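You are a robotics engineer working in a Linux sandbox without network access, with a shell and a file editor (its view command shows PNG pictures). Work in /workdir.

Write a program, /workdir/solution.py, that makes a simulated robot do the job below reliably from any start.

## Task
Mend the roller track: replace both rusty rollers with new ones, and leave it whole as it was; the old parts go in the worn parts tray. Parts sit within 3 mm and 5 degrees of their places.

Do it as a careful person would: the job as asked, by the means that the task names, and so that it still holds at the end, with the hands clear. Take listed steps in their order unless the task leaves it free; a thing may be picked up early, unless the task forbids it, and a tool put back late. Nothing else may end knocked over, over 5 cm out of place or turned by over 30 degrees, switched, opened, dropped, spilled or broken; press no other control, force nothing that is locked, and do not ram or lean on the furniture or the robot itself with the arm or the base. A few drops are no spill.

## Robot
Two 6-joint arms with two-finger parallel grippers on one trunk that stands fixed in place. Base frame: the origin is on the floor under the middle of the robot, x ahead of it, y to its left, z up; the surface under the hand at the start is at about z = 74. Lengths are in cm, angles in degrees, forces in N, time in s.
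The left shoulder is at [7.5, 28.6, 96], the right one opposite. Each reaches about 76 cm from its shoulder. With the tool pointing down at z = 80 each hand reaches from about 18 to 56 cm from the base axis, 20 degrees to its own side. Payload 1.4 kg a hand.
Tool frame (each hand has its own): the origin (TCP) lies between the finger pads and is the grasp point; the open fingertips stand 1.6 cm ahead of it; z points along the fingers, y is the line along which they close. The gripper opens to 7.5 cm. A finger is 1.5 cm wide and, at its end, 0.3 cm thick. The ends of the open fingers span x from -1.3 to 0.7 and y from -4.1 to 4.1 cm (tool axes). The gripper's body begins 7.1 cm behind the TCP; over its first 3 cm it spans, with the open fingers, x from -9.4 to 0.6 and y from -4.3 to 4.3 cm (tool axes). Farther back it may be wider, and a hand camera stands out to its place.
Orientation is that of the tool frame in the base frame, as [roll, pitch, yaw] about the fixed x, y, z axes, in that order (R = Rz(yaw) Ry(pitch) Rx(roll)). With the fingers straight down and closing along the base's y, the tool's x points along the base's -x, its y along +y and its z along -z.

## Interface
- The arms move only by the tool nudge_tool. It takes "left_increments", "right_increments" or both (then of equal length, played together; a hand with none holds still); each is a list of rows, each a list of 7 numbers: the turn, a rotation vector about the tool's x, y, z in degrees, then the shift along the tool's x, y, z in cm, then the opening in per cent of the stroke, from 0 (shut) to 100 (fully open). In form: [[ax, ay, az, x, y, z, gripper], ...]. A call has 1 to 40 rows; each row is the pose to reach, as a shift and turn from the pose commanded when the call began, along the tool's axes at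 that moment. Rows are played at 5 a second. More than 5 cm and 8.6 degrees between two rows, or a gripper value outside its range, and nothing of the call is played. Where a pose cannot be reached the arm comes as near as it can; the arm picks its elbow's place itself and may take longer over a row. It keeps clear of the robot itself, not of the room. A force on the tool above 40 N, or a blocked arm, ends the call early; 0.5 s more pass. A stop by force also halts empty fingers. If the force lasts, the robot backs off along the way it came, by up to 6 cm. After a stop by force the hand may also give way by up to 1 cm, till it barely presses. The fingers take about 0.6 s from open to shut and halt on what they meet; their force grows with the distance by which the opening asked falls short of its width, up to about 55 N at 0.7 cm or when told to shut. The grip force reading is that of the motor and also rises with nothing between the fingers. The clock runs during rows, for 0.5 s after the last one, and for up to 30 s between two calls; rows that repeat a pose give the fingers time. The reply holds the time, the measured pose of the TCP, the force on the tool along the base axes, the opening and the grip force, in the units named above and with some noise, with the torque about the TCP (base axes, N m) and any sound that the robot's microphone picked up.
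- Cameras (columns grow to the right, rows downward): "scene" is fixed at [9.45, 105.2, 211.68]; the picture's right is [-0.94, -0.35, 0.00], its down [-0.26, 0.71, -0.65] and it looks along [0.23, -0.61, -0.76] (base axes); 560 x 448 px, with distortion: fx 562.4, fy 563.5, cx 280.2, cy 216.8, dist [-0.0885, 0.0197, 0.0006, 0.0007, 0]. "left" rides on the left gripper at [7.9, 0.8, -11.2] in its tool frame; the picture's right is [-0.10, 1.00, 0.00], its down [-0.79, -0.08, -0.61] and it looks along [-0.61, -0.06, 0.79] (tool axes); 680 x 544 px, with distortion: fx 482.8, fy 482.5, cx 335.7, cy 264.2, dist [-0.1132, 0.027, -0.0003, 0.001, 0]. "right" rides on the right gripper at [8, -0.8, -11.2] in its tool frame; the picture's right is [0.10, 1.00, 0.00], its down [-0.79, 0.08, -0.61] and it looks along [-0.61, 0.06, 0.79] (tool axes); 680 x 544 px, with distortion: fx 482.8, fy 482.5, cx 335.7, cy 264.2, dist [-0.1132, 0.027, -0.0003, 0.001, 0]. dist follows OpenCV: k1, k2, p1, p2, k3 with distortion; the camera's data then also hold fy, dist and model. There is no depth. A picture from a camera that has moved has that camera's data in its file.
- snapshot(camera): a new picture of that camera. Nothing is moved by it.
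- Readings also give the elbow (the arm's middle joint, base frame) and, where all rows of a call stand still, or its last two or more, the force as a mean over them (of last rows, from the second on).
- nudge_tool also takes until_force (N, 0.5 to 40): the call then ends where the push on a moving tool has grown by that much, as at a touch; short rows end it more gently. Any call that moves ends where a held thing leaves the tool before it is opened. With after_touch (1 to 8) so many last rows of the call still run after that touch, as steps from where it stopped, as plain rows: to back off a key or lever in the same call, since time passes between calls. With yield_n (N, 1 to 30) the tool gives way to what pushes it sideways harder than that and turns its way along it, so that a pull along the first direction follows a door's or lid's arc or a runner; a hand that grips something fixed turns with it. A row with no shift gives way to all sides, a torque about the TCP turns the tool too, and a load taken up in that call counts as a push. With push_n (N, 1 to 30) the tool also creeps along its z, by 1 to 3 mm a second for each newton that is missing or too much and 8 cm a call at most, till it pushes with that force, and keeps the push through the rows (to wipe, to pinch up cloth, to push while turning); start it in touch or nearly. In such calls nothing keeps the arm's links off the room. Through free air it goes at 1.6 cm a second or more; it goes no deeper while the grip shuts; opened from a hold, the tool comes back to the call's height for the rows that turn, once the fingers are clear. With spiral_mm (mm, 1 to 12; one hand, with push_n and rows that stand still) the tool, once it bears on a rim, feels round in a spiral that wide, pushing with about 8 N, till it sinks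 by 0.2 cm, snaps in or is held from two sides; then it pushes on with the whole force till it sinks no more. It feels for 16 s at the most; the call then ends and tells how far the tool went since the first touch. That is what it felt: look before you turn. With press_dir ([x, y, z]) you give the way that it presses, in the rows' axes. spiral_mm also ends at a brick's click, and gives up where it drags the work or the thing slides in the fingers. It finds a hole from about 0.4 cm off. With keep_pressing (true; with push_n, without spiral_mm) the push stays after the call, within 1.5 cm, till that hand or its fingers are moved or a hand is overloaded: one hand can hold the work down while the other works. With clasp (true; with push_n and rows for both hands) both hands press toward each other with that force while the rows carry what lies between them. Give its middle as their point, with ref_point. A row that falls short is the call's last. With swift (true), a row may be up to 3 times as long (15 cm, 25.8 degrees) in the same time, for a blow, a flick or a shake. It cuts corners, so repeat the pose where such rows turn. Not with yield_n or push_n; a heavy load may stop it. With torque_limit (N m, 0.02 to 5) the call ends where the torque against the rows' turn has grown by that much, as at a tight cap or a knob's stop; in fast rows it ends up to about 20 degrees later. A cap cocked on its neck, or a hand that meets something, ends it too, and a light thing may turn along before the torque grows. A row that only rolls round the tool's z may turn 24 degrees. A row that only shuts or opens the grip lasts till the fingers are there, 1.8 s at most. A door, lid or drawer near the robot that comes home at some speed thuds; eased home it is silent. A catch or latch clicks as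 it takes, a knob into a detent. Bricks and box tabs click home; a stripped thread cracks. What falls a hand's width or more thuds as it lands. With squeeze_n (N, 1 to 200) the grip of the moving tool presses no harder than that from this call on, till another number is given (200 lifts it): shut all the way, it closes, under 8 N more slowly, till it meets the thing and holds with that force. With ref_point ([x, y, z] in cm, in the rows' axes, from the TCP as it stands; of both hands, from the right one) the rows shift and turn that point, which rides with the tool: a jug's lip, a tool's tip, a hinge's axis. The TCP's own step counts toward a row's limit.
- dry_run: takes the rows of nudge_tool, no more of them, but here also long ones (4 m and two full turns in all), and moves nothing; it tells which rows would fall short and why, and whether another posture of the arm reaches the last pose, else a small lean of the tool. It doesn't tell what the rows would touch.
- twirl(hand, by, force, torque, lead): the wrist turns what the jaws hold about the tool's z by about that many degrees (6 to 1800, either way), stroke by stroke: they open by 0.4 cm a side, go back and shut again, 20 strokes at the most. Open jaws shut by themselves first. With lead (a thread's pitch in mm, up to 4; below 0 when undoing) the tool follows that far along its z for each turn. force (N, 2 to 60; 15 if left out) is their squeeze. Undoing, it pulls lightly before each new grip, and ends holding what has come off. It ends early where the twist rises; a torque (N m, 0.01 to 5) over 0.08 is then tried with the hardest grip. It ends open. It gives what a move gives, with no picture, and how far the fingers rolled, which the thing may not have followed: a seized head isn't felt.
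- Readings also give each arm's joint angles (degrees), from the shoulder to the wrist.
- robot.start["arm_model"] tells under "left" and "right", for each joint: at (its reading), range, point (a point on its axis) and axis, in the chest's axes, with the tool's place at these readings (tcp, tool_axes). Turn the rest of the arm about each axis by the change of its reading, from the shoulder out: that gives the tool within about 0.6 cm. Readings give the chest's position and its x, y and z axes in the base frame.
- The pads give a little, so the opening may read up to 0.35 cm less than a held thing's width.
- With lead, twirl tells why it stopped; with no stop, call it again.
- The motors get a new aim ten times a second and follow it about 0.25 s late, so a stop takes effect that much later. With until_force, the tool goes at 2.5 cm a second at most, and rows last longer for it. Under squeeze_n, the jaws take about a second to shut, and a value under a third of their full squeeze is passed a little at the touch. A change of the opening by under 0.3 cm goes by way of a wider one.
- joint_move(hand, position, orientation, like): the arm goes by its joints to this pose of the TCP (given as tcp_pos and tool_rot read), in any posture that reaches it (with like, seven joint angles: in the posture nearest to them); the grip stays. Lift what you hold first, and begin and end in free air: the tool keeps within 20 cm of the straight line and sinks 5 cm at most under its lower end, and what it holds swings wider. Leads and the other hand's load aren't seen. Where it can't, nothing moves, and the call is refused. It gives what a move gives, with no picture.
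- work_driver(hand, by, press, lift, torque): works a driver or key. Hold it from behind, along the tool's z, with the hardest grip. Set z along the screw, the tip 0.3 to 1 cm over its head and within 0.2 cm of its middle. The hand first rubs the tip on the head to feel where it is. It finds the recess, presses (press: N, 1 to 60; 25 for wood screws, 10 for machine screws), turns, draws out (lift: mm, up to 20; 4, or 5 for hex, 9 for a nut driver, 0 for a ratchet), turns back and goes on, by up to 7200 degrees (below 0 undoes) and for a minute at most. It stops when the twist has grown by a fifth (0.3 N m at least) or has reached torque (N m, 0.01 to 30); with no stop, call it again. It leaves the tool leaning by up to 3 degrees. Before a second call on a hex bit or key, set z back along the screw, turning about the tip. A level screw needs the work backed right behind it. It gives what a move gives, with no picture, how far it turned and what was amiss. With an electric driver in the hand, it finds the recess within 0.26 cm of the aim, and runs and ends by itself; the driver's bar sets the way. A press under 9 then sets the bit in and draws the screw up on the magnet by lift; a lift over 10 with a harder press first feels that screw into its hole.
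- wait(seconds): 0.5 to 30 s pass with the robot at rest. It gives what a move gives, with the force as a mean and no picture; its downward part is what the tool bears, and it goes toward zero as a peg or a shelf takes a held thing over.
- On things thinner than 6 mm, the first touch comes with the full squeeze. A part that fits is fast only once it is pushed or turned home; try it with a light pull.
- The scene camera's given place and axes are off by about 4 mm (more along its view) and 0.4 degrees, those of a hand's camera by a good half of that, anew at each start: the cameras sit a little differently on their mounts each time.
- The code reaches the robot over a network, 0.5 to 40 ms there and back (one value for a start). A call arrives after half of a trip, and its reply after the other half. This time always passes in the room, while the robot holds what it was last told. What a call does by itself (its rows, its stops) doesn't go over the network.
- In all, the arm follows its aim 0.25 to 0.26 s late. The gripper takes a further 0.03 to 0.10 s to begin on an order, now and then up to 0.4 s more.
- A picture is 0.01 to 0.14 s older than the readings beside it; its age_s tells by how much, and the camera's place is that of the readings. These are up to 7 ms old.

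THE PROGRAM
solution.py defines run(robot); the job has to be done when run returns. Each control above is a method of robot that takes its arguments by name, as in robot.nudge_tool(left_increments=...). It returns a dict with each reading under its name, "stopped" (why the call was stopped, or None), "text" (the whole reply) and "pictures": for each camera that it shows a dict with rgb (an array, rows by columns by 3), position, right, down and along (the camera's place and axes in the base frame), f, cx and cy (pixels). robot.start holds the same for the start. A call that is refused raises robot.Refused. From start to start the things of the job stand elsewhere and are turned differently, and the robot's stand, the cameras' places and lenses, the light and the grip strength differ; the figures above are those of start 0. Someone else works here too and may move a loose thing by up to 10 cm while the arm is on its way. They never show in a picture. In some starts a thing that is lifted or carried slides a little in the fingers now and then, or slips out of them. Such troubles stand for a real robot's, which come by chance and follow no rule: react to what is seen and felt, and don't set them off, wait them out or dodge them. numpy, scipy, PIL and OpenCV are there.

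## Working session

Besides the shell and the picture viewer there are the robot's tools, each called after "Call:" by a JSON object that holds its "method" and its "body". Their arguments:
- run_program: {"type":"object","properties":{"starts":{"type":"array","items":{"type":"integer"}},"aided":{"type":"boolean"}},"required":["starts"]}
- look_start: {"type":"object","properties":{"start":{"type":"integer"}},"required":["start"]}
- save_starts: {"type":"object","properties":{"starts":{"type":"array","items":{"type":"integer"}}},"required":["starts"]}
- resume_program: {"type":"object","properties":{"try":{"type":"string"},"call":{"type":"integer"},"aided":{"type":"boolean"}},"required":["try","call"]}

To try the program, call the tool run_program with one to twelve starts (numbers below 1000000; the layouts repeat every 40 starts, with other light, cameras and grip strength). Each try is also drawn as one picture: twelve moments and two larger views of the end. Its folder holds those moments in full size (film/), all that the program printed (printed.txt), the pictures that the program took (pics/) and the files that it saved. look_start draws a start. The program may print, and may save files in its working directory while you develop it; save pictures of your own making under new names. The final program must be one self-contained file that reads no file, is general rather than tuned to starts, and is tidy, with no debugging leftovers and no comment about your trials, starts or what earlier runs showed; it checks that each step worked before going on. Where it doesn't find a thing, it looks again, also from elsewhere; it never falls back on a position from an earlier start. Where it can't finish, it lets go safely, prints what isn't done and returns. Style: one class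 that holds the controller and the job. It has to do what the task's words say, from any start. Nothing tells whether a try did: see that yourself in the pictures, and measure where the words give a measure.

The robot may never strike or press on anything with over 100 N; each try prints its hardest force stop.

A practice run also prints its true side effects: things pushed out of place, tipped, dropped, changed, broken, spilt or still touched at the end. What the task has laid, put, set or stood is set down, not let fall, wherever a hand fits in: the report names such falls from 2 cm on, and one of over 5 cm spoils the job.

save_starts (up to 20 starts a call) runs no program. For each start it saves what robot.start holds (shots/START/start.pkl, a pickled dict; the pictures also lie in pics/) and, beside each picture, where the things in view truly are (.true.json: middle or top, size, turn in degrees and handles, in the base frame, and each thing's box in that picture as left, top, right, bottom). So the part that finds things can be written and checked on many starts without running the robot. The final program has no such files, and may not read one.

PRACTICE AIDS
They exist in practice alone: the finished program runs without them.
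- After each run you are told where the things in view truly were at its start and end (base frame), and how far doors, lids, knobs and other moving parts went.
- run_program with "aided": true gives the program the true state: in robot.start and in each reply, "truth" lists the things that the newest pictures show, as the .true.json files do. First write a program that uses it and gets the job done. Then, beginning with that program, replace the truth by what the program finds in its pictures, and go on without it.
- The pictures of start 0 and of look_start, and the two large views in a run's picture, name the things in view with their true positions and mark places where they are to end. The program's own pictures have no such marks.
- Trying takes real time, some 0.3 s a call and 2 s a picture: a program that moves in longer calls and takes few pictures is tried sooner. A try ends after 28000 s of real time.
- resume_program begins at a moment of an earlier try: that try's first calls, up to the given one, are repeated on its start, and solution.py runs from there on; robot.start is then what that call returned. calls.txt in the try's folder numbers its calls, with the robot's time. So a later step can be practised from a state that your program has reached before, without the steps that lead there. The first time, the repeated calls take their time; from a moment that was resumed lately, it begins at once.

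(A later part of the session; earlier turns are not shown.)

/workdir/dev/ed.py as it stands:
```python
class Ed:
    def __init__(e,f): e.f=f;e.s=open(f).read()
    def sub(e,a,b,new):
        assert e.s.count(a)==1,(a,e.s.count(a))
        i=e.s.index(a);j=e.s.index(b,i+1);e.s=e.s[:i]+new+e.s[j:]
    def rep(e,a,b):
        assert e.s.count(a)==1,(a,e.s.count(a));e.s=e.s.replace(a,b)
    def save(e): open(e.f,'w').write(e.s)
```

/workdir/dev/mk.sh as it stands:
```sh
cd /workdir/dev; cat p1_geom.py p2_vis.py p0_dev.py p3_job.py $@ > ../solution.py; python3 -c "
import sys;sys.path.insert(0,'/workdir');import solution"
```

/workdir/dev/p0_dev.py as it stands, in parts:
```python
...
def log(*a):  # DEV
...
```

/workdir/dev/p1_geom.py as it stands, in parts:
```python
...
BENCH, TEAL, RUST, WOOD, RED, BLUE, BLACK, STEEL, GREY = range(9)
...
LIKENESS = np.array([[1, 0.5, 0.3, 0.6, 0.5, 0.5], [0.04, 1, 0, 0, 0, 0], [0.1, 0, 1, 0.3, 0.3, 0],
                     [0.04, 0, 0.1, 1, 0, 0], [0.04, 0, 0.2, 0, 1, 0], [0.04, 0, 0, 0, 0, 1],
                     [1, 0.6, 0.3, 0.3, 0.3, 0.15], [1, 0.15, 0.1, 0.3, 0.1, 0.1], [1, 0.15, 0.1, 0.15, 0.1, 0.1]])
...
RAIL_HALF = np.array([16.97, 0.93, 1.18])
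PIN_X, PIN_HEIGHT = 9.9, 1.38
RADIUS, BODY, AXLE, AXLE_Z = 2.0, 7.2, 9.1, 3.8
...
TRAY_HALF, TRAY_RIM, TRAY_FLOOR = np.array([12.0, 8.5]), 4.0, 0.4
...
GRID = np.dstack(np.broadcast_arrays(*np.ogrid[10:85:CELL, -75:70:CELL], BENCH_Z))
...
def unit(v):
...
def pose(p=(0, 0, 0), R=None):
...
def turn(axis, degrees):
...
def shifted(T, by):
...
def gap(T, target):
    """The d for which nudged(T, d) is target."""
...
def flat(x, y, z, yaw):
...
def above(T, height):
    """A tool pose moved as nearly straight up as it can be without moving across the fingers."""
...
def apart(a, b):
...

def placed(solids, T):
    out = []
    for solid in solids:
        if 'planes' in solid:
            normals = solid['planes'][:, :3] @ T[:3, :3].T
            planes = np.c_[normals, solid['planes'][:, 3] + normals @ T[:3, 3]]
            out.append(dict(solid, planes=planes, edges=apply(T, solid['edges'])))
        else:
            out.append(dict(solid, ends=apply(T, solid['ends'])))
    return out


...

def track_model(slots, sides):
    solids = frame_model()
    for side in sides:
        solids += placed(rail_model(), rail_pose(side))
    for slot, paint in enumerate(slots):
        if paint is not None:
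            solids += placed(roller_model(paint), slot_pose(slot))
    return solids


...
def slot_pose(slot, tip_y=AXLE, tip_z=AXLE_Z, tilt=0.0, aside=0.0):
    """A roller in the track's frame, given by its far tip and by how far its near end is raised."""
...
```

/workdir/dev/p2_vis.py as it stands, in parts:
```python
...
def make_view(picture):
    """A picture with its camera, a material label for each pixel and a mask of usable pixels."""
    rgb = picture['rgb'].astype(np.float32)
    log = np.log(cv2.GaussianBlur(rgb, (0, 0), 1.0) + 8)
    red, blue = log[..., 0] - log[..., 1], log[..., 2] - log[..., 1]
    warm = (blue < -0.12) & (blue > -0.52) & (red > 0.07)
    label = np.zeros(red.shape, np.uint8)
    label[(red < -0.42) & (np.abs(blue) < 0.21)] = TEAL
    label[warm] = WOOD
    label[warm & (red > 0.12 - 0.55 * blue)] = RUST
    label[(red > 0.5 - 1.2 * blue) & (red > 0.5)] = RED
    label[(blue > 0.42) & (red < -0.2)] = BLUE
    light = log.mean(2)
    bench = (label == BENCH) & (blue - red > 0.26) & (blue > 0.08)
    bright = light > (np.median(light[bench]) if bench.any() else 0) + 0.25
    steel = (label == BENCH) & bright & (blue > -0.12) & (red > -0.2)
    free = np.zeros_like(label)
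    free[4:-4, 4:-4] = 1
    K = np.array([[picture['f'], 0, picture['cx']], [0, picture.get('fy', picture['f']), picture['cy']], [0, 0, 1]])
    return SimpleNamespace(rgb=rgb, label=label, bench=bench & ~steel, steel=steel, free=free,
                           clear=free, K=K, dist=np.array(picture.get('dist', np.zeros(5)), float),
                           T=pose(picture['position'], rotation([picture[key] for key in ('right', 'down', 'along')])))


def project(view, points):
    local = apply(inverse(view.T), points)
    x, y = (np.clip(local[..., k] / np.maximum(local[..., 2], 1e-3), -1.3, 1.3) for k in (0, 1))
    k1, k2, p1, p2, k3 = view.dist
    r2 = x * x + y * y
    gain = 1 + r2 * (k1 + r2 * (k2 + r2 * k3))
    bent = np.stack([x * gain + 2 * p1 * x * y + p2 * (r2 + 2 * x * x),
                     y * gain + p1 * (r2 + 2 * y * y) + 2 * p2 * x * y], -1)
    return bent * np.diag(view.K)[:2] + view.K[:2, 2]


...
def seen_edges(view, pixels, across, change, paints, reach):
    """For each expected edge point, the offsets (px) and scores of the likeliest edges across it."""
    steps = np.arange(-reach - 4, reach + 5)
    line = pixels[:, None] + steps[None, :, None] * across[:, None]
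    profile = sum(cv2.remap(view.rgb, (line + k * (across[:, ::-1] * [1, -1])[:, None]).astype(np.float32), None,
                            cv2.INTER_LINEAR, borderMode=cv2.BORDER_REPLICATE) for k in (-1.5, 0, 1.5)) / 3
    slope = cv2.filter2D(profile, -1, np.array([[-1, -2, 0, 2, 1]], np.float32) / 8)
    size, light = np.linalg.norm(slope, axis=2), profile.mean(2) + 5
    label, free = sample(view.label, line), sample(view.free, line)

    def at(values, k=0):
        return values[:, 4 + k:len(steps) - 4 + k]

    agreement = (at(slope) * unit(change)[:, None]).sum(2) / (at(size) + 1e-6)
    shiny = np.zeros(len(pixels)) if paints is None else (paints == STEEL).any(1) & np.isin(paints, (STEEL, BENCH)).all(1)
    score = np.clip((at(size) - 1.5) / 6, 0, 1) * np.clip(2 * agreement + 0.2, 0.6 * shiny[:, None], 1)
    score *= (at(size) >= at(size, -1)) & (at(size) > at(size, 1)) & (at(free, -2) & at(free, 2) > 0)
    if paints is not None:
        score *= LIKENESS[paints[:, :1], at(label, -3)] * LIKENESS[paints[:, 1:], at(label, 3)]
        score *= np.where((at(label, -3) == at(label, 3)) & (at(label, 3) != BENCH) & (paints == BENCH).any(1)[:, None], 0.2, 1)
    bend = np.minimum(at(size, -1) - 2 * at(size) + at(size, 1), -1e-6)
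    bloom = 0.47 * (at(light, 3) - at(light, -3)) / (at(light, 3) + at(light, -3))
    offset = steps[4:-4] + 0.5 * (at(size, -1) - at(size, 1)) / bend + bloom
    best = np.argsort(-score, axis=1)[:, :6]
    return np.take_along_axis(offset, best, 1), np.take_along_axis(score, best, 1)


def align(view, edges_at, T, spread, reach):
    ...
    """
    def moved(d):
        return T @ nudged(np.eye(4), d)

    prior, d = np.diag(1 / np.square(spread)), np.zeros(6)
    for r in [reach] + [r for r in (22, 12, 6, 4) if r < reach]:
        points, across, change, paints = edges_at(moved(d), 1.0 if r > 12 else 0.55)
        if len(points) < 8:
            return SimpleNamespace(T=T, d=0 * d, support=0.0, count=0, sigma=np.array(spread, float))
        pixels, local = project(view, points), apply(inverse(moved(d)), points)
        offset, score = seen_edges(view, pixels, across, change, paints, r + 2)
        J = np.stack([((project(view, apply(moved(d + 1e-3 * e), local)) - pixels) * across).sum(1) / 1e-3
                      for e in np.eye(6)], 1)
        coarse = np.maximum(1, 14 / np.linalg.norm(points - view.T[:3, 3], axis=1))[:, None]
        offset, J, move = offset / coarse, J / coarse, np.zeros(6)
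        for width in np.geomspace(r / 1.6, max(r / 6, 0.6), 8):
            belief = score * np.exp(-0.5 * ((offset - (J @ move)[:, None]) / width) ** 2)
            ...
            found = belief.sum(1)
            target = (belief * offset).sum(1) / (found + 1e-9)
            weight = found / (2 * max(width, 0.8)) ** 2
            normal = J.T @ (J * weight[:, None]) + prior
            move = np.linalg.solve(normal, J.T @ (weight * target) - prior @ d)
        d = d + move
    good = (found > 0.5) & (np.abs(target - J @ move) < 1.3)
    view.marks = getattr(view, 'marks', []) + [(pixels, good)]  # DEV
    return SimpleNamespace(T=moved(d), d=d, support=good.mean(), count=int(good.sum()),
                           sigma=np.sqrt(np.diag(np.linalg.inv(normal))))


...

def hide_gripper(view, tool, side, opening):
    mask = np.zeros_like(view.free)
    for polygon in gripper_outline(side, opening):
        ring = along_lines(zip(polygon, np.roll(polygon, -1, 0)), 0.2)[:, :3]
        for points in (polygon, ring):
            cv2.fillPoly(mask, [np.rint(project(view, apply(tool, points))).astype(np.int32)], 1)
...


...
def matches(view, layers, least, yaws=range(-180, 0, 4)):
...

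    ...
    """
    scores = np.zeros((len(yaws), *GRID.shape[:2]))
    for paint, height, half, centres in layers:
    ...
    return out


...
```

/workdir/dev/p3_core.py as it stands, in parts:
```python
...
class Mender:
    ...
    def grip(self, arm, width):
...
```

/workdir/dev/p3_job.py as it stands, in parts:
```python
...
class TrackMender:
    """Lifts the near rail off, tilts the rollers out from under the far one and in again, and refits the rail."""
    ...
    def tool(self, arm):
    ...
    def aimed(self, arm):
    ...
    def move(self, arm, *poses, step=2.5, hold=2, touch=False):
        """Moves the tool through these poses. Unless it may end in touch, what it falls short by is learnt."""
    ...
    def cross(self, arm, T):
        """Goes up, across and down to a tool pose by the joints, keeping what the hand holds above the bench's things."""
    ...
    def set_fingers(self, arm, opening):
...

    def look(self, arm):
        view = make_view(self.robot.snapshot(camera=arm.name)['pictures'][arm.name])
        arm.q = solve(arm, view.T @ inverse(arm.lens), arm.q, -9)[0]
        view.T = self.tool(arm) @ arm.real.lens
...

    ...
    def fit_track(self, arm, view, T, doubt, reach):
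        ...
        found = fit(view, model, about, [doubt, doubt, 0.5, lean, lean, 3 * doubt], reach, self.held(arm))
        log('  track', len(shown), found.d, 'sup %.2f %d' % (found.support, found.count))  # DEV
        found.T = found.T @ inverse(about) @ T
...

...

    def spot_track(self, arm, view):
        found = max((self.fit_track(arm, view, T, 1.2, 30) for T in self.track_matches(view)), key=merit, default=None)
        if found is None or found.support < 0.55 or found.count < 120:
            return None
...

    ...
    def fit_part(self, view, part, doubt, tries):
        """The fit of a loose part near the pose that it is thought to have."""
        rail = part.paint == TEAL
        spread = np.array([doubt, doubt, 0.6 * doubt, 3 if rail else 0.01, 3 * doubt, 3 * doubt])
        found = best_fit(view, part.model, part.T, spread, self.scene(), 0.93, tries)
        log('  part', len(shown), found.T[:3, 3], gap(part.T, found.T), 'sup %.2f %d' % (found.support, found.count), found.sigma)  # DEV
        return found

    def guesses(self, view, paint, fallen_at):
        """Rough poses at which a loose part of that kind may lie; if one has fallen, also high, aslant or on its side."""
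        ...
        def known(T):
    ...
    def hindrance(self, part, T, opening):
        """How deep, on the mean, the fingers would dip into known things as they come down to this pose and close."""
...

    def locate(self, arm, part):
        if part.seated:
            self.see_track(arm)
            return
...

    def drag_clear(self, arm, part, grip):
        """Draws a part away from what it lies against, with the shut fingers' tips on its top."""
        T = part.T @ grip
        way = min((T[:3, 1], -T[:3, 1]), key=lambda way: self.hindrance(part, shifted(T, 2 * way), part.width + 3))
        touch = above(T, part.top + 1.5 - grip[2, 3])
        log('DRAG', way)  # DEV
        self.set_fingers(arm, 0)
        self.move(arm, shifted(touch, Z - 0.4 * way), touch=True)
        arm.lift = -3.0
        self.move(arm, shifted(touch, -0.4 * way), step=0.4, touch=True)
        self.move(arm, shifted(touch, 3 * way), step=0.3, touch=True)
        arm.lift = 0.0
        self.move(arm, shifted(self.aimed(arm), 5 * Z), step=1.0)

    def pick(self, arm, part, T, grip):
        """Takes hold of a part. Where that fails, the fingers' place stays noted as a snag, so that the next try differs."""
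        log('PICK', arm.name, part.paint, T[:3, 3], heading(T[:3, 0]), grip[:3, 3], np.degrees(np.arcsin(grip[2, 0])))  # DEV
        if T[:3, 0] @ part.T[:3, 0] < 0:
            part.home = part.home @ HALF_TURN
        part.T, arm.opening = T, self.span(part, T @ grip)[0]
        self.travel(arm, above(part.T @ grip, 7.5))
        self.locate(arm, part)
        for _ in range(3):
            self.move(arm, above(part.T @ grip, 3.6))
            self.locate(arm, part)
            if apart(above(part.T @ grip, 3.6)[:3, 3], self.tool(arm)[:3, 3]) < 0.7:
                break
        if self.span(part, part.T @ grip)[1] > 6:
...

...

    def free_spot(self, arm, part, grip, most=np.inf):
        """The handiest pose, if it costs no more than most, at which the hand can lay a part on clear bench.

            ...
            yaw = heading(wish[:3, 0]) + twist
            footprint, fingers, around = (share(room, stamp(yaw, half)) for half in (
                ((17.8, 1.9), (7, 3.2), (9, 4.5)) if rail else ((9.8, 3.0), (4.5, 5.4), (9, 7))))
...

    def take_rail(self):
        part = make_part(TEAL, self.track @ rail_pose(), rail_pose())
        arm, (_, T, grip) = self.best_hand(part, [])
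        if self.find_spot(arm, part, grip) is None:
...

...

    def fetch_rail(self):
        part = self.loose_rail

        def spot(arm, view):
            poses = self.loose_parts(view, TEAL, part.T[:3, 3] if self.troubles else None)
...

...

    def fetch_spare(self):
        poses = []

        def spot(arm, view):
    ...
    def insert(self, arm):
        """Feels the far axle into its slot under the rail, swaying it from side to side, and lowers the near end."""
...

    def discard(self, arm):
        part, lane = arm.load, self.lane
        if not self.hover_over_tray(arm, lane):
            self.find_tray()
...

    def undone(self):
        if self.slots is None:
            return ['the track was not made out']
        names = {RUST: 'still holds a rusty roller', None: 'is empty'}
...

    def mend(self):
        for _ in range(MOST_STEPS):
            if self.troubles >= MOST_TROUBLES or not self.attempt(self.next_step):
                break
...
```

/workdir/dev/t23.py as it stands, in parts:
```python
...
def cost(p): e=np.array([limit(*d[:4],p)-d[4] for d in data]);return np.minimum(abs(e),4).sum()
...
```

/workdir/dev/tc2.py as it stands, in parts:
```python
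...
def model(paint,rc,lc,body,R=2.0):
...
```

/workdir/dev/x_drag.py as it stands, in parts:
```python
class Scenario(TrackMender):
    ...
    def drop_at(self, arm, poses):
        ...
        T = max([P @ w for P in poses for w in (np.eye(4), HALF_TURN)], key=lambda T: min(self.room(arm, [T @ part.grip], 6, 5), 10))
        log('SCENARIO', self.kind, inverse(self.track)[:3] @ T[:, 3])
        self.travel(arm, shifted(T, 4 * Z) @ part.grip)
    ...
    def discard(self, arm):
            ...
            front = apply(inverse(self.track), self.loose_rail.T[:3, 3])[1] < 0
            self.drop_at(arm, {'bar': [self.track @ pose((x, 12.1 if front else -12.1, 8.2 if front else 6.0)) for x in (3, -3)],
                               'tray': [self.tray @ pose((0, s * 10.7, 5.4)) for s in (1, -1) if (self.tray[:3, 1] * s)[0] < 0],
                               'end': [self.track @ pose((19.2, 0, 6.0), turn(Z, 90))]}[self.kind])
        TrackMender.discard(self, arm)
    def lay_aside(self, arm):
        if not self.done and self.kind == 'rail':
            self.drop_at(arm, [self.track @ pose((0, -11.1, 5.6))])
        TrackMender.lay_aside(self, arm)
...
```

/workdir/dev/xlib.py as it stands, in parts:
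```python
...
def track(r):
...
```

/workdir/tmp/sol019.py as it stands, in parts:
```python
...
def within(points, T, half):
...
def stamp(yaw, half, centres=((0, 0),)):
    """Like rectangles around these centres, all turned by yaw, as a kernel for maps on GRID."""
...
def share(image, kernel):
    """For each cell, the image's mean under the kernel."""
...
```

```bash
cd /workdir/dev; cp p3_job.py p3_job_022.py; cat > e1.py <<'EOF'
from ed import Ed
e=Ed('p3_job.py')
e.sub("    def drag_clear(self, arm, part, grip):","    def pick(self, arm, part, T, grip):",'''    def drag_clear(self, arm, part, grip):
        """Draws a part toward the side with more clear bench, with the shut fingers' tips on its top."""
        clear, across = self.clear_bench(part), unit(np.cross(Z, part.T[:3, 0]))
        way = max((across, -across), key=lambda way: clear[within(GRID, shifted(part.T, 5 * way), (6, 3))].sum())
        touch = shifted(above(part.T @ grip, part.top + 1.5 - grip[2, 3]), (0.3 if part.paint == TEAL else -0.5) * way)
        log('DRAG', way)  # DEV
        self.set_fingers(arm, 0)
        self.move(arm, shifted(touch, Z), step=1.0, touch=True)
        arm.lift = -3.0
        self.move(arm, touch, step=0.4, touch=True)
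        self.move(arm, shifted(touch, 3.5 * way), step=0.3, touch=True)
        arm.lift = 0.0
        self.move(arm, shifted(self.aimed(arm), 6 * Z), step=1.0)

    def hover_height(self, arm, part, grip):
        """How high above its grip the hand takes its last look, with the open fingers clear of known things."""
        for height in (3.6, 4.9, 6.2):
            if part.seated or not self.hindrance(part, above(part.T @ grip, height - 0.7), arm.opening):
                return height
        return 7.5

''')
e.rep('''            self.move(arm, above(part.T @ grip, 3.6))
            self.locate(arm, part)
            if apart(above(part.T @ grip, 3.6)[:3, 3], self.tool(arm)[:3, 3]) < 0.7:
''','''            height = self.hover_height(arm, part, grip)
            self.move(arm, above(part.T @ grip, height))
            self.locate(arm, part)
            if apart(above(part.T @ grip, height)[:3, 3], self.tool(arm)[:3, 3]) < 0.7:
''')
e.rep('''        rail = part.paint == TEAL
        room = self.bench * ~within(GRID, self.track, (18.5, 11.9))
        if self.tray is not None:
            room *= ~within(GRID, self.tray, TRAY_HALF + 1.5)
        if self.loose_rail and not rail:
            room *= ~within(GRID, self.loose_rail.T, RAIL_HALF[:2] + 0.5)
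''','''        rail, clear = part.paint == TEAL, self.clear_bench(part)
''')
e.rep("(share(room, stamp(yaw, half))","(share(clear, stamp(yaw, half))")
e.rep('''    def free_spot(self, arm, part, grip, most=np.inf):''','''    def clear_bench(self, part):
        """A map of where the bench is known to be clear for this part."""
        clear = self.bench * ~within(GRID, self.track, (18.5, 11.9))
        if self.tray is not None:
            clear *= ~within(GRID, self.tray, TRAY_HALF + 1.5)
        if self.loose_rail and part.paint != TEAL:
            clear *= ~within(GRID, self.loose_rail.T, RAIL_HALF[:2] + 0.5)
        return clear

    def free_spot(self, arm, part, grip, most=np.inf):''')
e.save()
e=Ed('x_drag.py')
e.rep("        log('SCENARIO'","        if self.room(arm, [T @ part.grip], 6, 5) < 2: return\n        log('SCENARIO'")
e.sub("            self.drop_at(arm, {'bar'","        TrackMender.discard(self, arm)","""            options = {'bar': [self.track @ pose((x, 12.1 if front else -12.1, 8.2 if front else 6.0)) for x in (3, -3, 9)],
                       'tray': [self.tray @ pose((0, s * 10.7, 5.4)) for s in (1, -1) if not within((self.tray @ pose((0, s * 10.7, 0)))[:3, 3], self.track, (24, 15))],
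                       'end': [self.track @ pose((19.2, 0, 6.0), turn(Z, 90))]}
            for self.kind in [self.kind, 'tray', 'end', 'bar']:
                if options[self.kind]: self.drop_at(arm, options[self.kind])
            self.done = True; self.troubles += 1
""")
e.rep("[self.track @ pose((0, -11.1, 5.6))])","[self.track @ pose((0, -11.1, 5.6)) if np.random.default_rng().random() < .5 or self.track[0, 3] > 45 else self.track @ pose((0, 11.1, 7.9))])\n            self.kind = 'tray'")
e.save()
EOF
python3 e1.py; echo "bar tray tray rail rail end" > kinds.txt; sh mk.sh x_drag.py; grep -n "hindrance" p3_job.py | head -20; sed -n '/def hindrance/,/return np/p' p3_job.py
```

```text
403:    def hindrance(self, part, T, opening):
418:        if part.seated or not self.hindrance(part, T, wide):
420:        return narrow, 1 + 30 * self.hindrance(part, T, narrow)
472:            if part.seated or not self.hindrance(part, above(part.T @ grip, height - 0.7), arm.opening):
    def hindrance(self, part, T, opening):
        """How deep, on the mean, the fingers would dip into known things as they come down to this pose and close."""
        solids = self.scene() + placed(tray_walls(), self.tray) + self.snags
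        solids += placed([box(x - 0.8, x + 0.8, -BAR_IN, BAR_IN, 0, 2, BLUE) for x in (-16.2, 16.2)], self.track)
        if self.loose_rail and part.paint != TEAL:
            solids += placed(self.loose_rail.model, self.loose_rail.T)
        sweep = [[x, side * y, z] for side in (-1, 1) for x, out, z in FINGER[:4]
                 for y in np.linspace(part.width / 2 + 0.1, opening / 2 + out + 0.4, 4)]
        eye = above(T, 500)[:3, 3]
        rays = apply(T, sweep) - eye
        return np.clip(np.linalg.norm(rays, axis=1) - cast(solids, eye, unit(rays))[0], 0, 2).mean()
```

Call:
{"method": "run_program", "body": {"starts": [89,91,94,96,97,98,99,100]}}

```text
start 89: the program ran to its end; ended at 144 s after 77 calls; force stops 0; side effects: none; picture: runs/024_start89/film.png
truly, at the start (base frame, cm): track frame middle [42.0, -4.4, 77.0], turned -79.0 degrees; track roller middle [39.6, 8.6, 77.8], turned -79.0 degrees; track roller middle [28.6, 28.1, 76.8], turned 21.0 degrees; track roller middle [42.0, -4.4, 77.8], turned -79.0 degrees; track roller middle [34.8, 30.4, 76.8], turned 21.0 degrees; track roller middle [44.5, -17.4, 77.8], turned -79.0 degrees; guide rail middle [33.3, -6.0, 79.8], turned -79.0 degrees; guide rail middle [50.7, -2.8, 79.8], turned -79.0 degrees; rusty roller middle [40.8, 2.1, 77.8], turned -79.0 degrees; rusty roller middle [43.3, -10.9, 77.8], turned -79.0 degrees; worn parts tray top [41.5, -43.6, 74.4], turned -104.0 degrees; roller rest middle [37.9, 31.6, 75.6], turned 21.0 degrees; worn parts tray middle [41.5, -43.6, 76.0], turned -104.0 degrees; leaflet middle [69.1, -7.8, 87.3], turned -82.0 degrees
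truly, at the end (base frame, cm): track frame middle [42.0, -4.4, 77.0], turned -79.0 degrees; track roller middle [39.6, 8.5, 77.8], turned -79.0 degrees; track roller middle [28.6, 28.1, 76.8], turned 21.0 degrees; track roller middle [42.1, -4.4, 77.8], turned -79.0 degrees; track roller middle [34.8, 30.4, 76.8], turned 21.0 degrees; track roller middle [44.5, -17.4, 77.8], turned -79.0 degrees; guide rail middle [25.3, -7.4, 75.2], turned -79.0 degrees; guide rail middle [50.7, -2.8, 79.8], turned -79.0 degrees; rusty roller middle [39.6, -46.9, 76.4], turned -103.0 degrees; rusty roller middle [43.3, -10.9, 77.8], turned -79.0 degrees; worn parts tray top [41.5, -43.6, 74.4], turned -104.0 degrees; roller rest middle [37.9, 31.6, 75.6], turned 21.0 degrees; worn parts tray middle [41.5, -43.6, 76.0], turned -104.0 degrees
Trouble: scenario
Trouble: the part lay too close to another thing
Not done: slot 2 is empty; slot 4 still holds a rusty roller; not every rusty roller is in the tray; the near rail is off
END 143.6 18 2

start 91: the program ran to its end; ended at 151 s after 79 calls; force stops 0; side effects: none; picture: runs/024_start91/film.png
truly, at the start (base frame, cm): track frame middle [43.2, -12.9, 77.0], turned -71.0 degrees; track roller middle [38.8, -0.4, 77.8], turned -71.0 degrees; track roller middle [29.8, 18.3, 76.8], turned 0.0 degrees; track roller middle [43.2, -12.9, 77.8], turned -71.0 degrees; track roller middle [36.4, 18.3, 76.8], turned 0.0 degrees; track roller middle [47.5, -25.4, 77.8], turned -71.0 degrees; guide rail middle [34.8, -15.8, 79.8], turned -71.0 degrees; guide rail middle [51.5, -10.0, 79.8], turned -71.0 degrees; rusty roller middle [41.0, -6.7, 77.8], turned -71.0 degrees; rusty roller middle [45.3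, -19.1, 77.8], turned -71.0 degrees; worn parts tray top [36.4, -46.7, 74.4], turned -108.0 degrees; roller rest middle [39.8, 18.3, 75.6], turned 0.0 degrees; worn parts tray middle [36.4, -46.7, 76.0], turned -108.0 degrees; leaflet middle [75.7, -18.9, 87.3], turned -89.0 degrees
truly, at the end (base frame, cm): track frame middle [43.2, -12.9, 77.0], turned -71.0 degrees; track roller middle [38.8, -0.5, 77.8], turned -71.0 degrees; track roller middle [29.8, 18.3, 76.8], turned 0.0 degrees; track roller middle [43.2, -12.9, 77.8], turned -71.0 degrees; track roller middle [36.4, 18.3, 76.8], turned 0.0 degrees; track roller middle [47.5, -25.4, 77.8], turned -71.0 degrees; guide rail middle [27.4, -18.4, 75.2], turned -71.0 degrees; guide rail middle [51.5, -10.0, 79.8], turned -71.0 degrees; rusty roller middle [35.0, -50.1, 76.4], turned -106.0 degrees; rusty roller middle [45.3, -19.2, 77.8], turned -71.0 degrees; worn parts tray top [36.5, -46.6, 74.4], turned -108.0 degrees; worn parts tray middle [36.5, -46.6, 76.0], turned -108.0 degrees; roller rest middle [39.8, 18.3, 75.6], turned 0.0 degrees
Trouble: scenario
Trouble: the part lay too close to another thing
Not done: slot 2 is empty; slot 4 still holds a rusty roller; not every rusty roller is in the tray; the near rail is off
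END 151.1 19 2

start 94: the program ran to its end; ended at 197 s after 68 calls; force stops 0; side effects: none; picture: runs/024_start94/film.png
truly, at the start (base frame, cm): track frame middle [50.6, -3.5, 77.0], turned -93.0 degrees; track roller middle [51.1, 9.7, 77.8], turned -93.0 degrees; track roller middle [44.3, 37.1, 76.8], turned -15.0 degrees; track roller middle [50.6, -3.5, 77.8], turned -93.0 degrees; track roller middle [50.7, 35.4, 76.8], turned -15.0 degrees; track roller middle [50.0, -16.7, 77.8], turned -93.0 degrees; guide rail middle [41.7, -3.1, 79.8], turned -93.0 degrees; guide rail middle [59.4, -3.9, 79.8], turned -93.0 degrees; rusty roller middle [50.8, 3.1, 77.8], turned -93.0 degrees; rusty roller middle [50.3, -10.1, 77.8], turned -93.0 degrees; worn parts tray top [49.0, -39.0, 74.4], turned -99.0 degrees; roller rest middle [54.0, 34.5, 75.6], turned -15.0 degrees; worn parts tray middle [49.0, -39.0, 76.0], turned -99.0 degrees
truly, at the end (base frame, cm): track frame middle [50.6, -3.5, 77.0], turned -93.0 degrees; track roller middle [51.1, 9.7, 77.8], turned -93.0 degrees; track roller middle [44.3, 37.1, 76.8], turned -15.0 degrees; track roller middle [50.5, -3.5, 77.8], turned -93.0 degrees; track roller middle [50.7, 35.4, 76.8], turned -15.0 degrees; track roller middle [50.0, -16.7, 77.8], turned -93.0 degrees; guide rail middle [34.4, -2.1, 74.9], turned -93.0 degrees; guide rail middle [59.4, -3.9, 79.8], turned -93.0 degrees; rusty roller middle [50.8, 3.1, 77.8], turned -93.0 degrees; rusty roller middle [50.3, -10.1, 77.8], turned -93.0 degrees; worn parts tray top [49.0, -39.0, 74.4], turned -99.0 degrees; worn parts tray middle [49.0, -39.0, 76.0], turned -99.0 degrees; roller rest middle [54.0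, 34.5, 75.6], turned -15.0 degrees
Trouble: scenario
Trouble: the part lay too close to another thing
Trouble: the part is not where it was
Not done: slot 2 still holds a rusty roller; slot 4 still holds a rusty roller; not every rusty roller is in the tray; the near rail is off
END 196.8 17 3

start 96: the program ran to its end; ended at 139 s after 70 calls; force stops 0; side effects: none; picture: runs/024_start96/film.png
truly, at the start (base frame, cm): track frame middle [35.5, -12.5, 77.0], turned -78.0 degrees; track roller middle [32.7, 0.4, 77.8], turned -78.0 degrees; track roller middle [30.4, 19.9, 76.8], turned 0.0 degrees; track roller middle [35.5, -12.5, 77.8], turned -78.0 degrees; track roller middle [37.0, 19.8, 76.8], turned 0.0 degrees; track roller middle [38.2, -25.4, 77.8], turned -78.0 degrees; guide rail middle [26.8, -14.3, 79.8], turned -78.0 degrees; guide rail middle [44.1, -10.7, 79.8], turned -78.0 degrees; rusty roller middle [34.1, -6.0, 77.8], turned -78.0 degrees; rusty roller middle [36.8, -18.9, 77.8], turned -78.0 degrees; worn parts tray top [31.1, -48.5, 74.4], turned -90.0 degrees; roller rest middle [40.4, 19.8, 75.6], turned 0.0 degrees; worn parts tray middle [31.1, -48.5, 76.0], turned -90.0 degrees; leaflet middle [67.0, -16.7, 87.3], turned -107.0 degrees
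truly, at the end (base frame, cm): track frame middle [35.5, -12.5, 77.0], turned -78.0 degrees; track roller middle [32.7, 0.4, 77.8], turned -78.0 degrees; track roller middle [30.4, 19.9, 76.8], turned 0.0 degrees; track roller middle [35.5, -12.5, 77.8], turned -78.0 degrees; track roller middle [37.0, 19.8, 76.8], turned 0.0 degrees; track roller middle [38.2, -25.4, 77.8], turned -78.0 degrees; guide rail middle [51.9, -9.0, 75.2], turned -88.0 degrees; guide rail middle [44.1, -10.7, 79.8], turned -78.0 degrees; rusty roller middle [30.2, -52.6, 76.4], turned 93.0 degrees; rusty roller middle [36.8, -19.0, 77.8], turned -78.0 degrees; worn parts tray top [31.1, -48.7, 74.4], turned -90.0 degrees; worn parts tray middle [31.1, -48.7, 76.0], turned -90.0 degrees; roller rest middle [40.4, 19.8, 75.6], turned 0.0 degrees
Trouble: scenario
Not done: slot 2 is empty; slot 4 still holds a rusty roller; not every rusty roller is in the tray; the near rail is off
END 139.3 17 1

start 97: the program ran to its end; ended at 148 s after 79 calls; force stops 0; side effects: none; picture: runs/024_start97/film.png
truly, at the start (base frame, cm): track frame middle [41.7, -4.0, 77.0], turned -103.0 degrees; track roller middle [44.6, 8.9, 77.8], turned -103.0 degrees; track roller middle [27.4, 30.6, 76.8], turned 33.0 degrees; track roller middle [41.7, -4.0, 77.8], turned -103.0 degrees; track roller middle [32.9, 34.2, 76.8], turned 33.0 degrees; track roller middle [38.8, -16.8, 77.8], turned -103.0 degrees; guide rail middle [33.1, -2.0, 79.8], turned -103.0 degrees; guide rail middle [50.3, -5.9, 79.8], turned -103.0 degrees; rusty roller middle [43.1, 2.5, 77.8], turned -103.0 degrees; rusty roller middle [40.2, -10.4, 77.8], turned -103.0 degrees; worn parts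 tray top [41.9, -38.1, 74.4], turned -121.0 degrees; roller rest middle [35.7, 36.0, 75.6], turned 33.0 degrees; worn parts tray middle [41.9, -38.1, 76.0], turned -121.0 degrees; leaflet middle [68.0, -1.3, 87.3], turned -94.0 degrees
truly, at the end (base frame, cm): track frame middle [41.7, -4.0, 77.0], turned -103.0 degrees; track roller middle [44.6, 8.9, 77.8], turned -103.0 degrees; track roller middle [27.4, 30.6, 76.8], turned 33.0 degrees; track roller middle [41.7, -4.0, 77.8], turned -103.0 degrees; track roller middle [32.9, 34.2, 76.8], turned 33.0 degrees; track roller middle [38.8, -16.9, 77.8], turned -103.0 degrees; guide rail middle [26.6, 5.0, 75.2], turned -93.0 degrees; guide rail middle [50.3, -5.9, 79.8], turned -103.0 degrees; rusty roller middle [39.2, -41.2, 76.4], turned -122.0 degrees; rusty roller middle [40.2, -10.5, 77.8], turned -103.0 degrees; worn parts tray top [41.9, -38.1, 74.4], turned -121.0 degrees; roller rest middle [35.7, 36.0, 75.6], turned 33.0 degrees; worn parts tray middle [41.9, -38.1, 76.0], turned -121.0 degrees
Trouble: scenario
Trouble: the part lay too close to another thing
Not done: slot 2 is empty; slot 4 still holds a rusty roller; not every rusty roller is in the tray; the near rail is off
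END 148.4 19 2

start 98: the program ran to its end; ended at 174 s after 87 calls; force stops 0; side effects: none; picture: runs/024_start98/film.png
truly, at the start (base frame, cm): track frame middle [31.3, -5.2, 77.0], turned -98.0 degrees; track roller middle [33.0, 7.9, 77.8], turned -98.0 degrees; track roller middle [25.0, 30.7, 76.8], turned -4.0 degrees; track roller middle [31.3, -5.2, 77.8], turned -98.0 degrees; track roller middle [31.6, 30.3, 76.8], turned -4.0 degrees; track roller middle [29.5, -18.3, 77.8], turned -98.0 degrees; guide rail middle [22.5, -4.1, 79.8], turned -98.0 degrees; guide rail middle [40.0, -6.4, 79.8], turned -98.0 degrees; rusty roller middle [32.1, 1.3, 77.8], turned -98.0 degrees; rusty roller middle [30.4, -11.8, 77.8], turned -98.0 degrees; worn parts tray top [32.4, -40.4, 74.4], turned -84.0 degrees; roller rest middle [34.9, 30.1, 75.6], turned -4.0 degrees; worn parts tray middle [32.4, -40.4, 76.0], turned -84.0 degrees; leaflet middle [63.7, 0.1, 87.3], turned -83.0 degrees
truly, at the end (base frame, cm): track frame middle [31.3, -5.2, 77.0], turned -98.0 degrees; track roller middle [33.0, 7.9, 77.8], turned -98.0 degrees; track roller middle [25.0, 30.7, 76.8], turned -4.0 degrees; track roller middle [31.3, -5.2, 77.8], turned -98.0 degrees; track roller middle [29.5, -18.3, 77.8], turned -98.0 degrees; guide rail middle [50.4, -2.2, 75.2], turned -88.0 degrees; guide rail middle [40.0, -6.4, 79.8], turned -98.0 degrees; rusty roller middle [32.2, -43.6, 76.4], turned -84.0 degrees; rusty roller middle [30.4, -11.7, 77.8], turned -98.0 degrees; worn parts tray top [32.4, -39.8, 74.4], turned -84.0 degrees; worn parts tray middle [32.4, -39.8, 76.0], turned -84.0 degrees; roller rest middle [34.9, 30.1,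 75.6], turned -4.0 degrees
Trouble: scenario
Trouble: the part lay too close to another thing
Not done: slot 2 is empty; slot 4 still holds a rusty roller; not every rusty roller is in the tray; the near rail is off
END 173.9 22 2

start 99: the program ran to its end; ended at 179 s after 62 calls; force stops 0; side effects: none; picture: runs/024_start99/film.png
truly, at the start (base frame, cm): track frame middle [50.1, -8.8, 77.0], turned -79.0 degrees; track roller middle [47.6, 4.2, 77.8], turned -79.0 degrees; track roller middle [38.1, 24.5, 76.8], turned -7.0 degrees; track roller middle [50.1, -8.8, 77.8], turned -79.0 degrees; track roller middle [44.7, 23.7, 76.8], turned -7.0 degrees; track roller middle [52.5, -21.7, 77.8], turned -79.0 degrees; guide rail middle [41.4, -10.4, 79.8], turned -79.0 degrees; guide rail middle [58.8, -7.2, 79.8], turned -79.0 degrees; rusty roller middle [48.9, -2.3, 77.8], turned -79.0 degrees; rusty roller middle [51.3, -15.3, 77.8], turned -79.0 degrees; worn parts tray top [50.7, -39.3, 74.4], turned -98.0 degrees; roller rest middle [48.0, 23.3, 75.6], turned -7.0 degrees; worn parts tray middle [50.7, -39.3, 76.0], turned -98.0 degrees
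truly, at the end (base frame, cm): track frame middle [50.1, -8.8, 77.0], turned -79.0 degrees; track roller middle [47.7, 4.2, 77.8], turned -79.0 degrees; track roller middle [50.1, -8.8, 77.8], turned -79.0 degrees; track roller middle [44.7, 23.7, 76.8], turned -7.0 degrees; track roller middle [52.5, -21.8, 77.8], turned -79.0 degrees; guide rail middle [33.9, -12.3, 74.9], turned 101.0 degrees; guide rail middle [58.8, -7.2, 79.8], turned -79.0 degrees; rusty roller middle [48.9, -2.3, 77.8], turned -79.0 degrees; rusty roller middle [51.3, -15.3, 77.8], turned -79.0 degrees; worn parts tray top [50.7, -39.3, 74.4], turned -98.0 degrees; worn parts tray middle [50.7, -39.3, 76.0], turned -98.0 degrees; roller rest middle [48.0, 23.3, 75.6], turned -7.0 degrees
Trouble: scenario
Trouble: the part lay too close to another thing
Not done: slot 2 still holds a rusty roller; slot 4 still holds a rusty roller; not every rusty roller is in the tray; the near rail is off
END 178.5 15 2

start 100: the program ran to its end; ended at 129 s after 72 calls; force stops 0; side effects: none; picture: runs/024_start100/film.png
truly, at the start (base frame, cm): track frame middle [40.7, -8.5, 77.0], turned -102.0 degrees; track roller middle [43.4, 4.4, 77.8], turned -102.0 degrees; track roller middle [40.2, 26.2, 76.8], turned 17.0 degrees; track roller middle [40.7, -8.5, 77.8], turned -102.0 degrees; track roller middle [46.5, 28.2, 76.8], turned 17.0 degrees; track roller middle [38.1, -21.4, 77.8], turned -102.0 degrees; guide rail middle [32.1, -6.7, 79.8], turned -102.0 degrees; guide rail middle [49.4, -10.3, 79.8], turned -102.0 degrees; rusty roller middle [42.1, -2.0, 77.8], turned -102.0 degrees; rusty roller middle [39.4, -15.0, 77.8], turned -102.0 degrees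; worn parts tray top [52.8, -40.9, 74.4], turned -76.0 degrees; roller rest middle [49.7, 29.2, 75.6], turned 17.0 degrees; worn parts tray middle [52.8, -40.9, 76.0], turned -76.0 degrees
truly, at the end (base frame, cm): track frame middle [40.7, -8.5, 77.0], turned -102.0 degrees; track roller middle [43.4, 4.4, 77.8], turned -102.0 degrees; track roller middle [40.2, 26.2, 76.8], turned 17.0 degrees; track roller middle [40.7, -8.5, 77.8], turned -102.0 degrees; track roller middle [46.5, 28.2, 76.8], turned 17.0 degrees; track roller middle [38.1, -21.5, 77.8], turned -102.0 degrees; guide rail middle [28.7, 9.6, 75.2], turned -102.0 degrees; guide rail middle [49.4, -10.3, 79.8], turned -102.0 degrees; rusty roller middle [52.8, -44.6, 76.4], turned -75.0 degrees; rusty roller middle [39.4, -15.0, 77.8], turned -102.0 degrees; worn parts tray top [52.8, -40.8, 74.4], turned -76.0 degrees; worn parts tray middle [52.8, -40.8, 76.0], turned -76.0 degrees; roller rest middle [49.7, 29.2, 75.6], turned 17.0 degrees
Trouble: scenario
Not done: slot 2 is empty; slot 4 still holds a rusty roller; not every rusty roller is in the tray; the near rail is off
END 129.1 18 1
```

```bash
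cd /workdir/dev; cp p3_job.py p3_job_024.py; cat > head.txt <<'EOF'
"""Mends the roller track: replaces its rusty rollers with new ones and lays the old ones in the worn parts tray.

Things are found by fitting solid models of them to the edges in the cameras' pictures. The track is the reference:
each look at it corrects the model of the arm that took the picture. The job is a loop that does whatever the state of
things calls for next, so a step that fails, or a part that slips or has been moved, is taken up from where it then is.
"""
EOF
cat > final.sh <<'EOF'
cd /workdir/dev; cat head.txt p1_geom.py p2_vis.py p3_job.py | grep -v '# DEV$' > /workdir/solution.py
python3 -c "
import sys;sys.path.insert(0,'/workdir');import solution"
EOF
sh final.sh; cat > lint.py <<'EOF'
import ast,re,collections,builtins
src=open('/workdir/solution.py').read(); t=ast.parse(src)
words=collections.Counter(re.findall(r'\w+',src))
for n in ast.walk(t):
    if isinstance(n,(ast.FunctionDef,ast.ClassDef)) and words[n.name]<2: print('unused def',n.name)
    if isinstance(n,ast.FunctionDef):
        st={x.id for x in ast.walk(n) if isinstance(x,ast.Name) and isinstance(x.ctx,ast.Store)}|{a.arg for a in n.args.args}
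        ld={x.id for x in ast.walk(n) if isinstance(x,ast.Name) and isinstance(x.ctx,ast.Load)}
        if st-ld-{'_','self'}: print('unused local',n.name,st-ld-{'_','self'})
for n in t.body:
    if isinstance(n,ast.Assign):
        for x in ast.walk(n):
            if isinstance(x,ast.Name) and isinstance(x.ctx,ast.Store) and words[x.id]<2: print('unused const',x.id)
alls={x.id for x in ast.walk(t) if isinstance(x,ast.Name) and isinstance(x.ctx,ast.Store)}|{a.arg for x in ast.walk(t) if isinstance(x,ast.arguments) for a in x.args+x.kwonlyargs+[y for y in (x.vararg,x.kwarg) if y]}|{x.name for x in ast.walk(t) if isinstance(x,(ast.FunctionDef,ast.ClassDef,ast.ExceptHandler))}|{(a.asname or a.name) for x in ast.walk(t) if isinstance(x,(ast.Import,ast.ImportFrom)) for a in x.names}
print('undefined',{x.id for x in ast.walk(t) if isinstance(x,ast.Name)}-alls-set(dir(builtins)))
at=collections.Counter(x.attr for x in ast.walk(t) if isinstance(x,ast.Attribute) and isinstance(x.ctx,ast.Load))
print('attrs never read',{x.attr for x in ast.walk(t) if isinstance(x,ast.Attribute) and isinstance(x.ctx,ast.Store)}.union({k.arg for x in ast.walk(t) if isinstance(x,ast.Call) and getattr(x.func,'id','')=='SimpleNamespace' for k in x.keywords})-set(at)-{None})
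L=src.split('\n'); print(len(L),'lines'); print([(i+1,len(l)) for i,l in enumerate(L) if len(l)>120])
print('no doc',[n.name for n in ast.walk(t) if isinstance(n,ast.FunctionDef) and not ast.get_docstring(n) and n.end_lineno-n.lineno>5])
EOF
python3 lint.py; grep -n -E "DEV|log\(|open\(|pickle|truth|marks|shown" ../solution.py; tail -8 ../solution.py
```

```text
unused local matches {'score'}
unused def run
unused def __init__
unused local spot {'arm'}
unused local spot {'arm'}
unused local spot {'arm'}
unused const PIN_HEIGHT
undefined set()
attrs never read {'d'}
1638 lines
[(463, 122), (468, 128), (608, 122), (642, 121), (686, 122), (790, 122), (962, 122), (1081, 123), (1087, 125), (1120, 125), (1179, 122), (1191, 122), (1447, 122), (1633, 121)]
no doc ['placed', 'track_model', 'project', 'hide_gripper', '__init__', 'look', 'spot_track', 'locate', 'take_rail', 'fetch_rail', 'fetch_spare', 'discard', 'undone', 'mend']
374:    log = np.log(cv2.GaussianBlur(rgb, (0, 0), 1.0) + 8)
            self.attempt(self.park, arm)
        if isinstance(flaws, Trouble):
            flaws = ['the last look at the track failed']
        print('Not done: ' + '; '.join(flaws) if flaws else 'The track is mended and the rusty rollers are in the tray.')


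def run(robot):
    TrackMender(robot).mend()
```

```bash
cd /workdir/dev; awk 'length>120 {print FILENAME": "FNR": "$0}' ../solution.py | cut -d: -f2-
```

```text
 463:     shiny = np.zeros(len(pixels)) if paints is None else (paints == STEEL).any(1) & np.isin(paints, (STEEL, BENCH)).all(1)
 468:         score *= np.where((at(label, -3) == at(label, 3)) & (at(label, 3) != BENCH) & (paints == BENCH).any(1)[:, None], 0.2, 1)
 608:     """The pose of a long part that looks the same as at the level pose T, with one end so much higher than its middle."""
 642:     """Whether a roller's place in the picture is brighter along its middle than along both flanks, as round steel is."""
 686:         """An arm's state and its two models: the one that the readings follow, and the real one that pictures correct."""
 790:         """Goes up, across and down to a tool pose by the joints, keeping what the hand holds above the bench's things."""
 962:         """Rough poses at which a loose part of that kind may lie; if one has fallen, also high, aslant or on its side."""
 1081:                 options.append((min(room, 4 + room / 3, 8) - cost - 0.6 * min(k, 4.5 + k / 4) - 0.04 * abs(roll), T, grip))
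 1087:         way = [slot_pose(slot, tilt=tilt) for tilt in (0, 4, 8, 13)] + [slot_pose(slot, 6.5, z, 13) for z in (4, 6, 8.5, 11)]
 1120:         """Takes hold of a part. Where that fails, the fingers' place stays noted as a snag, so that the next try differs."""
 1179:         The rail is to lie near its seat, a roller where it cannot roll to the bench's edge and the right hand reaches it.
 1191:             cost = np.where(footprint > 0.99, detour + 0.1 * abs(twist) + 150 * (1 - fingers) + 30 * (1 - around), np.inf)
 1447:             sway = [slot_pose(slot, 7.45 + k / 30, z, 13) @ flat(0, 0, 0, 2.4 * np.sin(k * np.pi / 4)) for k in range(33)]
 1633:         print('Not done: ' + '; '.join(flaws) if flaws else 'The track is mended and the rusty rollers are in the tray.')
```

```bash
cd /workdir/dev; cat > e2.py <<'EOF'
from ed import Ed
e=Ed('p1_geom.py')
e.rep("PIN_X, PIN_HEIGHT = 9.9, 1.38","PIN_X = 9.9")
e.rep("def placed(solids, T):\n",'def placed(solids, T):\n    """The solids moved to the pose T."""\n')
e.rep("def track_model(slots, sides):\n",'def track_model(slots, sides):\n    """The frame with rollers of these paints in its slots and a rail on each of these sides."""\n')
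e.save()
e=Ed('p2_vis.py')
e.rep('''    log = np.log(cv2.GaussianBlur(rgb, (0, 0), 1.0) + 8)
    red, blue = log[..., 0] - log[..., 1], log[..., 2] - log[..., 1]
''','''    level = np.log(cv2.GaussianBlur(rgb, (0, 0), 1.0) + 8)
    red, blue = level[..., 0] - level[..., 1], level[..., 2] - level[..., 1]
''')
e.rep("light = log.mean(2)","light = level.mean(2)")
e.rep("def project(view, points):\n",'def project(view, points):\n    """The pixels at which the camera, with its distortion, shows these points."""\n')
e.rep("def hide_gripper(view, tool, side, opening):\n",'def hide_gripper(view, tool, side, opening):\n    """Marks the pixels that the gripper covers as unusable."""\n')
e.rep('''    shiny = np.zeros(len(pixels)) if paints is None else (paints == STEEL).any(1) & np.isin(paints, (STEEL, BENCH)).all(1)
    score = np.clip((at(size) - 1.5) / 6, 0, 1) * np.clip(2 * agreement + 0.2, 0.6 * shiny[:, None], 1)
''','''    shiny = paints is not None and ((paints == STEEL).any(1) & np.isin(paints, (STEEL, BENCH)).all(1))[:, None]
    score = np.clip((at(size) - 1.5) / 6, 0, 1) * np.clip(2 * agreement + 0.2, 0.6 * shiny, 1)
''')
e.rep('''        score *= LIKENESS[paints[:, :1], at(label, -3)] * LIKENESS[paints[:, 1:], at(label, 3)]
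        score *= np.where((at(label, -3) == at(label, 3)) & (at(label, 3) != BENCH) & (paints == BENCH).any(1)[:, None], 0.2, 1)
''','''        before, after = at(label, -3), at(label, 3)
        score *= LIKENESS[paints[:, :1], before] * LIKENESS[paints[:, 1:], after]
        score *= np.where((before == after) & (after != BENCH) & (paints == BENCH).any(1)[:, None], 0.2, 1)
''')
e.rep("SimpleNamespace(T=T, d=0 * d, support","SimpleNamespace(T=T, support")
e.rep("SimpleNamespace(T=moved(d), d=d, support","SimpleNamespace(T=moved(d), support")
e.rep("The pose of a long part that looks the same as at the level pose T, with one end so much higher than its middle.",
      "The pose of a long part that looks the same as at the level pose T, but has one end raised by so much.")
e.rep("Whether a roller's place in the picture is brighter along its middle than along both flanks, as round steel is.",
      "Whether a roller's place in the picture is brighter along its middle than on both flanks, as round steel is.")
e.rep("    scores = np.zeros((len(yaws)","    scores = np.zeros((len(yaws)")
e.save()
e=Ed('p3_job.py')
e.rep("log('  track', len(shown), found.d,","log('  track', len(shown), gap(about, found.T),")
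e.rep("An arm's state and its two models: the one that the readings follow, and the real one that pictures correct.",
      "An arm's state and its two models: one that the readings follow, and the real one that pictures correct.")
e.rep("Goes up, across and down to a tool pose by the joints, keeping what the hand holds above the bench's things.",
      "Goes up, across and down to a tool pose by the joints, keeping the hand's load above the bench's things.")
e.rep("Rough poses at which a loose part of that kind may lie; if one has fallen, also high, aslant or on its side.",
      "Rough poses at which such a loose part may lie; if one has fallen, also high, aslant or on its side.")
e.rep('''                options.append((min(room, 4 + room / 3, 8) - cost - 0.6 * min(k, 4.5 + k / 4) - 0.04 * abs(roll), T, grip))
''','''                oddness = 0.6 * min(k, 4.5 + k / 4) + 0.04 * abs(roll)
                options.append((min(room, 4 + room / 3, 8) - cost - oddness, T, grip))
''')
e.rep('''        way = [slot_pose(slot, tilt=tilt) for tilt in (0, 4, 8, 13)] + [slot_pose(slot, 6.5, z, 13) for z in (4, 6, 8.5, 11)]
        return [self.track @ P for P in way]
''','''        """The poses that a roller passes on its way out of a slot, or into it."""
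        tilting = [slot_pose(slot, tilt=tilt) for tilt in (0, 4, 8, 13)]
        rising = [slot_pose(slot, 6.5, z, 13) for z in (4, 6, 8.5, 11)]
        return [self.track @ P for P in tilting + rising]
''')
e.rep("Takes hold of a part. Where that fails, the fingers' place stays noted as a snag, so that the next try differs.",
      "Takes hold of a part. If that fails, the fingers' place stays noted as a snag, so the next grip differs.")
e.rep("The rail is to lie near its seat, a roller where it cannot roll to the bench's edge and the right hand reaches it.",
      "The rail is to lie near its seat, a roller away from the bench's edge and within the right hand's reach.")
e.rep('''            cost = np.where(footprint > 0.99, detour + 0.1 * abs(twist) + 150 * (1 - fingers) + 30 * (1 - around), np.inf)
            options += [(cost[i, j], yaw, *GRID[i, j]) for i, j in np.argwhere(cost < most)]
''','''            cost = detour + 0.1 * abs(twist) + 150 * (1 - fingers) + 30 * (1 - around)
            options += [(cost[i, j], yaw, *GRID[i, j]) for i, j in np.argwhere((footprint > 0.99) & (cost < most))]
''')
e.rep('''            sway = [slot_pose(slot, 7.45 + k / 30, z, 13) @ flat(0, 0, 0, 2.4 * np.sin(k * np.pi / 4)) for k in range(33)]
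''','''            sway = [slot_pose(slot, 7.45 + k / 30, z, 13) @ flat(0, 0, 0, 2.4 * np.sin(k * np.pi / 4))
                    for k in range(33)]
''')
e.rep("'The track is mended and the rusty rollers are in the tray.'","'The track is mended; the rusty rollers are in the tray.'")
e.rep("    def look(self, arm):\n",'    def look(self, arm):\n        """A new picture from this hand, with its camera where the real arm\'s model puts it."""\n')
e.rep("    def spot_track(self, arm, view):\n",'    def spot_track(self, arm, view):\n        """The track\'s pose if the picture shows it, else None; a good view of it also corrects the arm\'s model."""\n')
e.rep("    def locate(self, arm, part):\n",'    def locate(self, arm, part):\n        """Measures from just above where the part lies under the hand."""\n')
e.rep("    def take_rail(self):\n",'    def take_rail(self):\n        """Pulls the near rail off its pins, once a place to lay it is known."""\n')
e.rep("    def fetch_rail(self):\n",'    def fetch_rail(self):\n        """Finds the loose rail and picks it up."""\n')
e.rep("    def fetch_spare(self):\n",'    def fetch_spare(self):\n        """Finds the new rollers and picks one up."""\n')
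e.rep("    def discard(self, arm):\n",'    def discard(self, arm):\n        """Sets the held roller down in the tray\'s free lane."""\n')
e.rep("    def undone(self):\n",'    def undone(self):\n        """The parts of the job that are known not to be done."""\n')
e.rep("    def mend(self):\n",'    def mend(self):\n        """Does the job, lays down whatever is still held, inspects the track and takes the hands away."""\n')
s=e.s if hasattr(e,'s') else None
e.save()
t=open('p3_job.py').read().replace("def spot(arm, view):","def spot(_, view):"); open('p3_job.py','w').write(t)
EOF
python3 e2.py; sh final.sh; python3 lint.py; grep -n "aside=0.0\|aside," ../solution.py | head; grep -n "slot_pose(" ../solution.py | grep -E "aside" 
```

```text
unused local matches {'score'}
unused def run
unused def __init__
undefined set()
attrs never read set()
1656 lines
[]
no doc ['__init__']
274:def slot_pose(slot, tip_y=AXLE, tip_z=AXLE_Z, tilt=0.0, aside=0.0):
277:    return pose(np.array([(slot - 2) * SPACING + aside, tip_y, tip_z]) + AXLE * R[:, 0], R)
1155:        arm.load, part.aside, self.snags = part, False, []
1274:        part.T, part.aside, part.setbacks = self.set_down(arm, T), True, 0
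1643:            for step in (self.lay_aside, self.put_back, self.put_back):
274:def slot_pose(slot, tip_y=AXLE, tip_z=AXLE_Z, tilt=0.0, aside=0.0):
```

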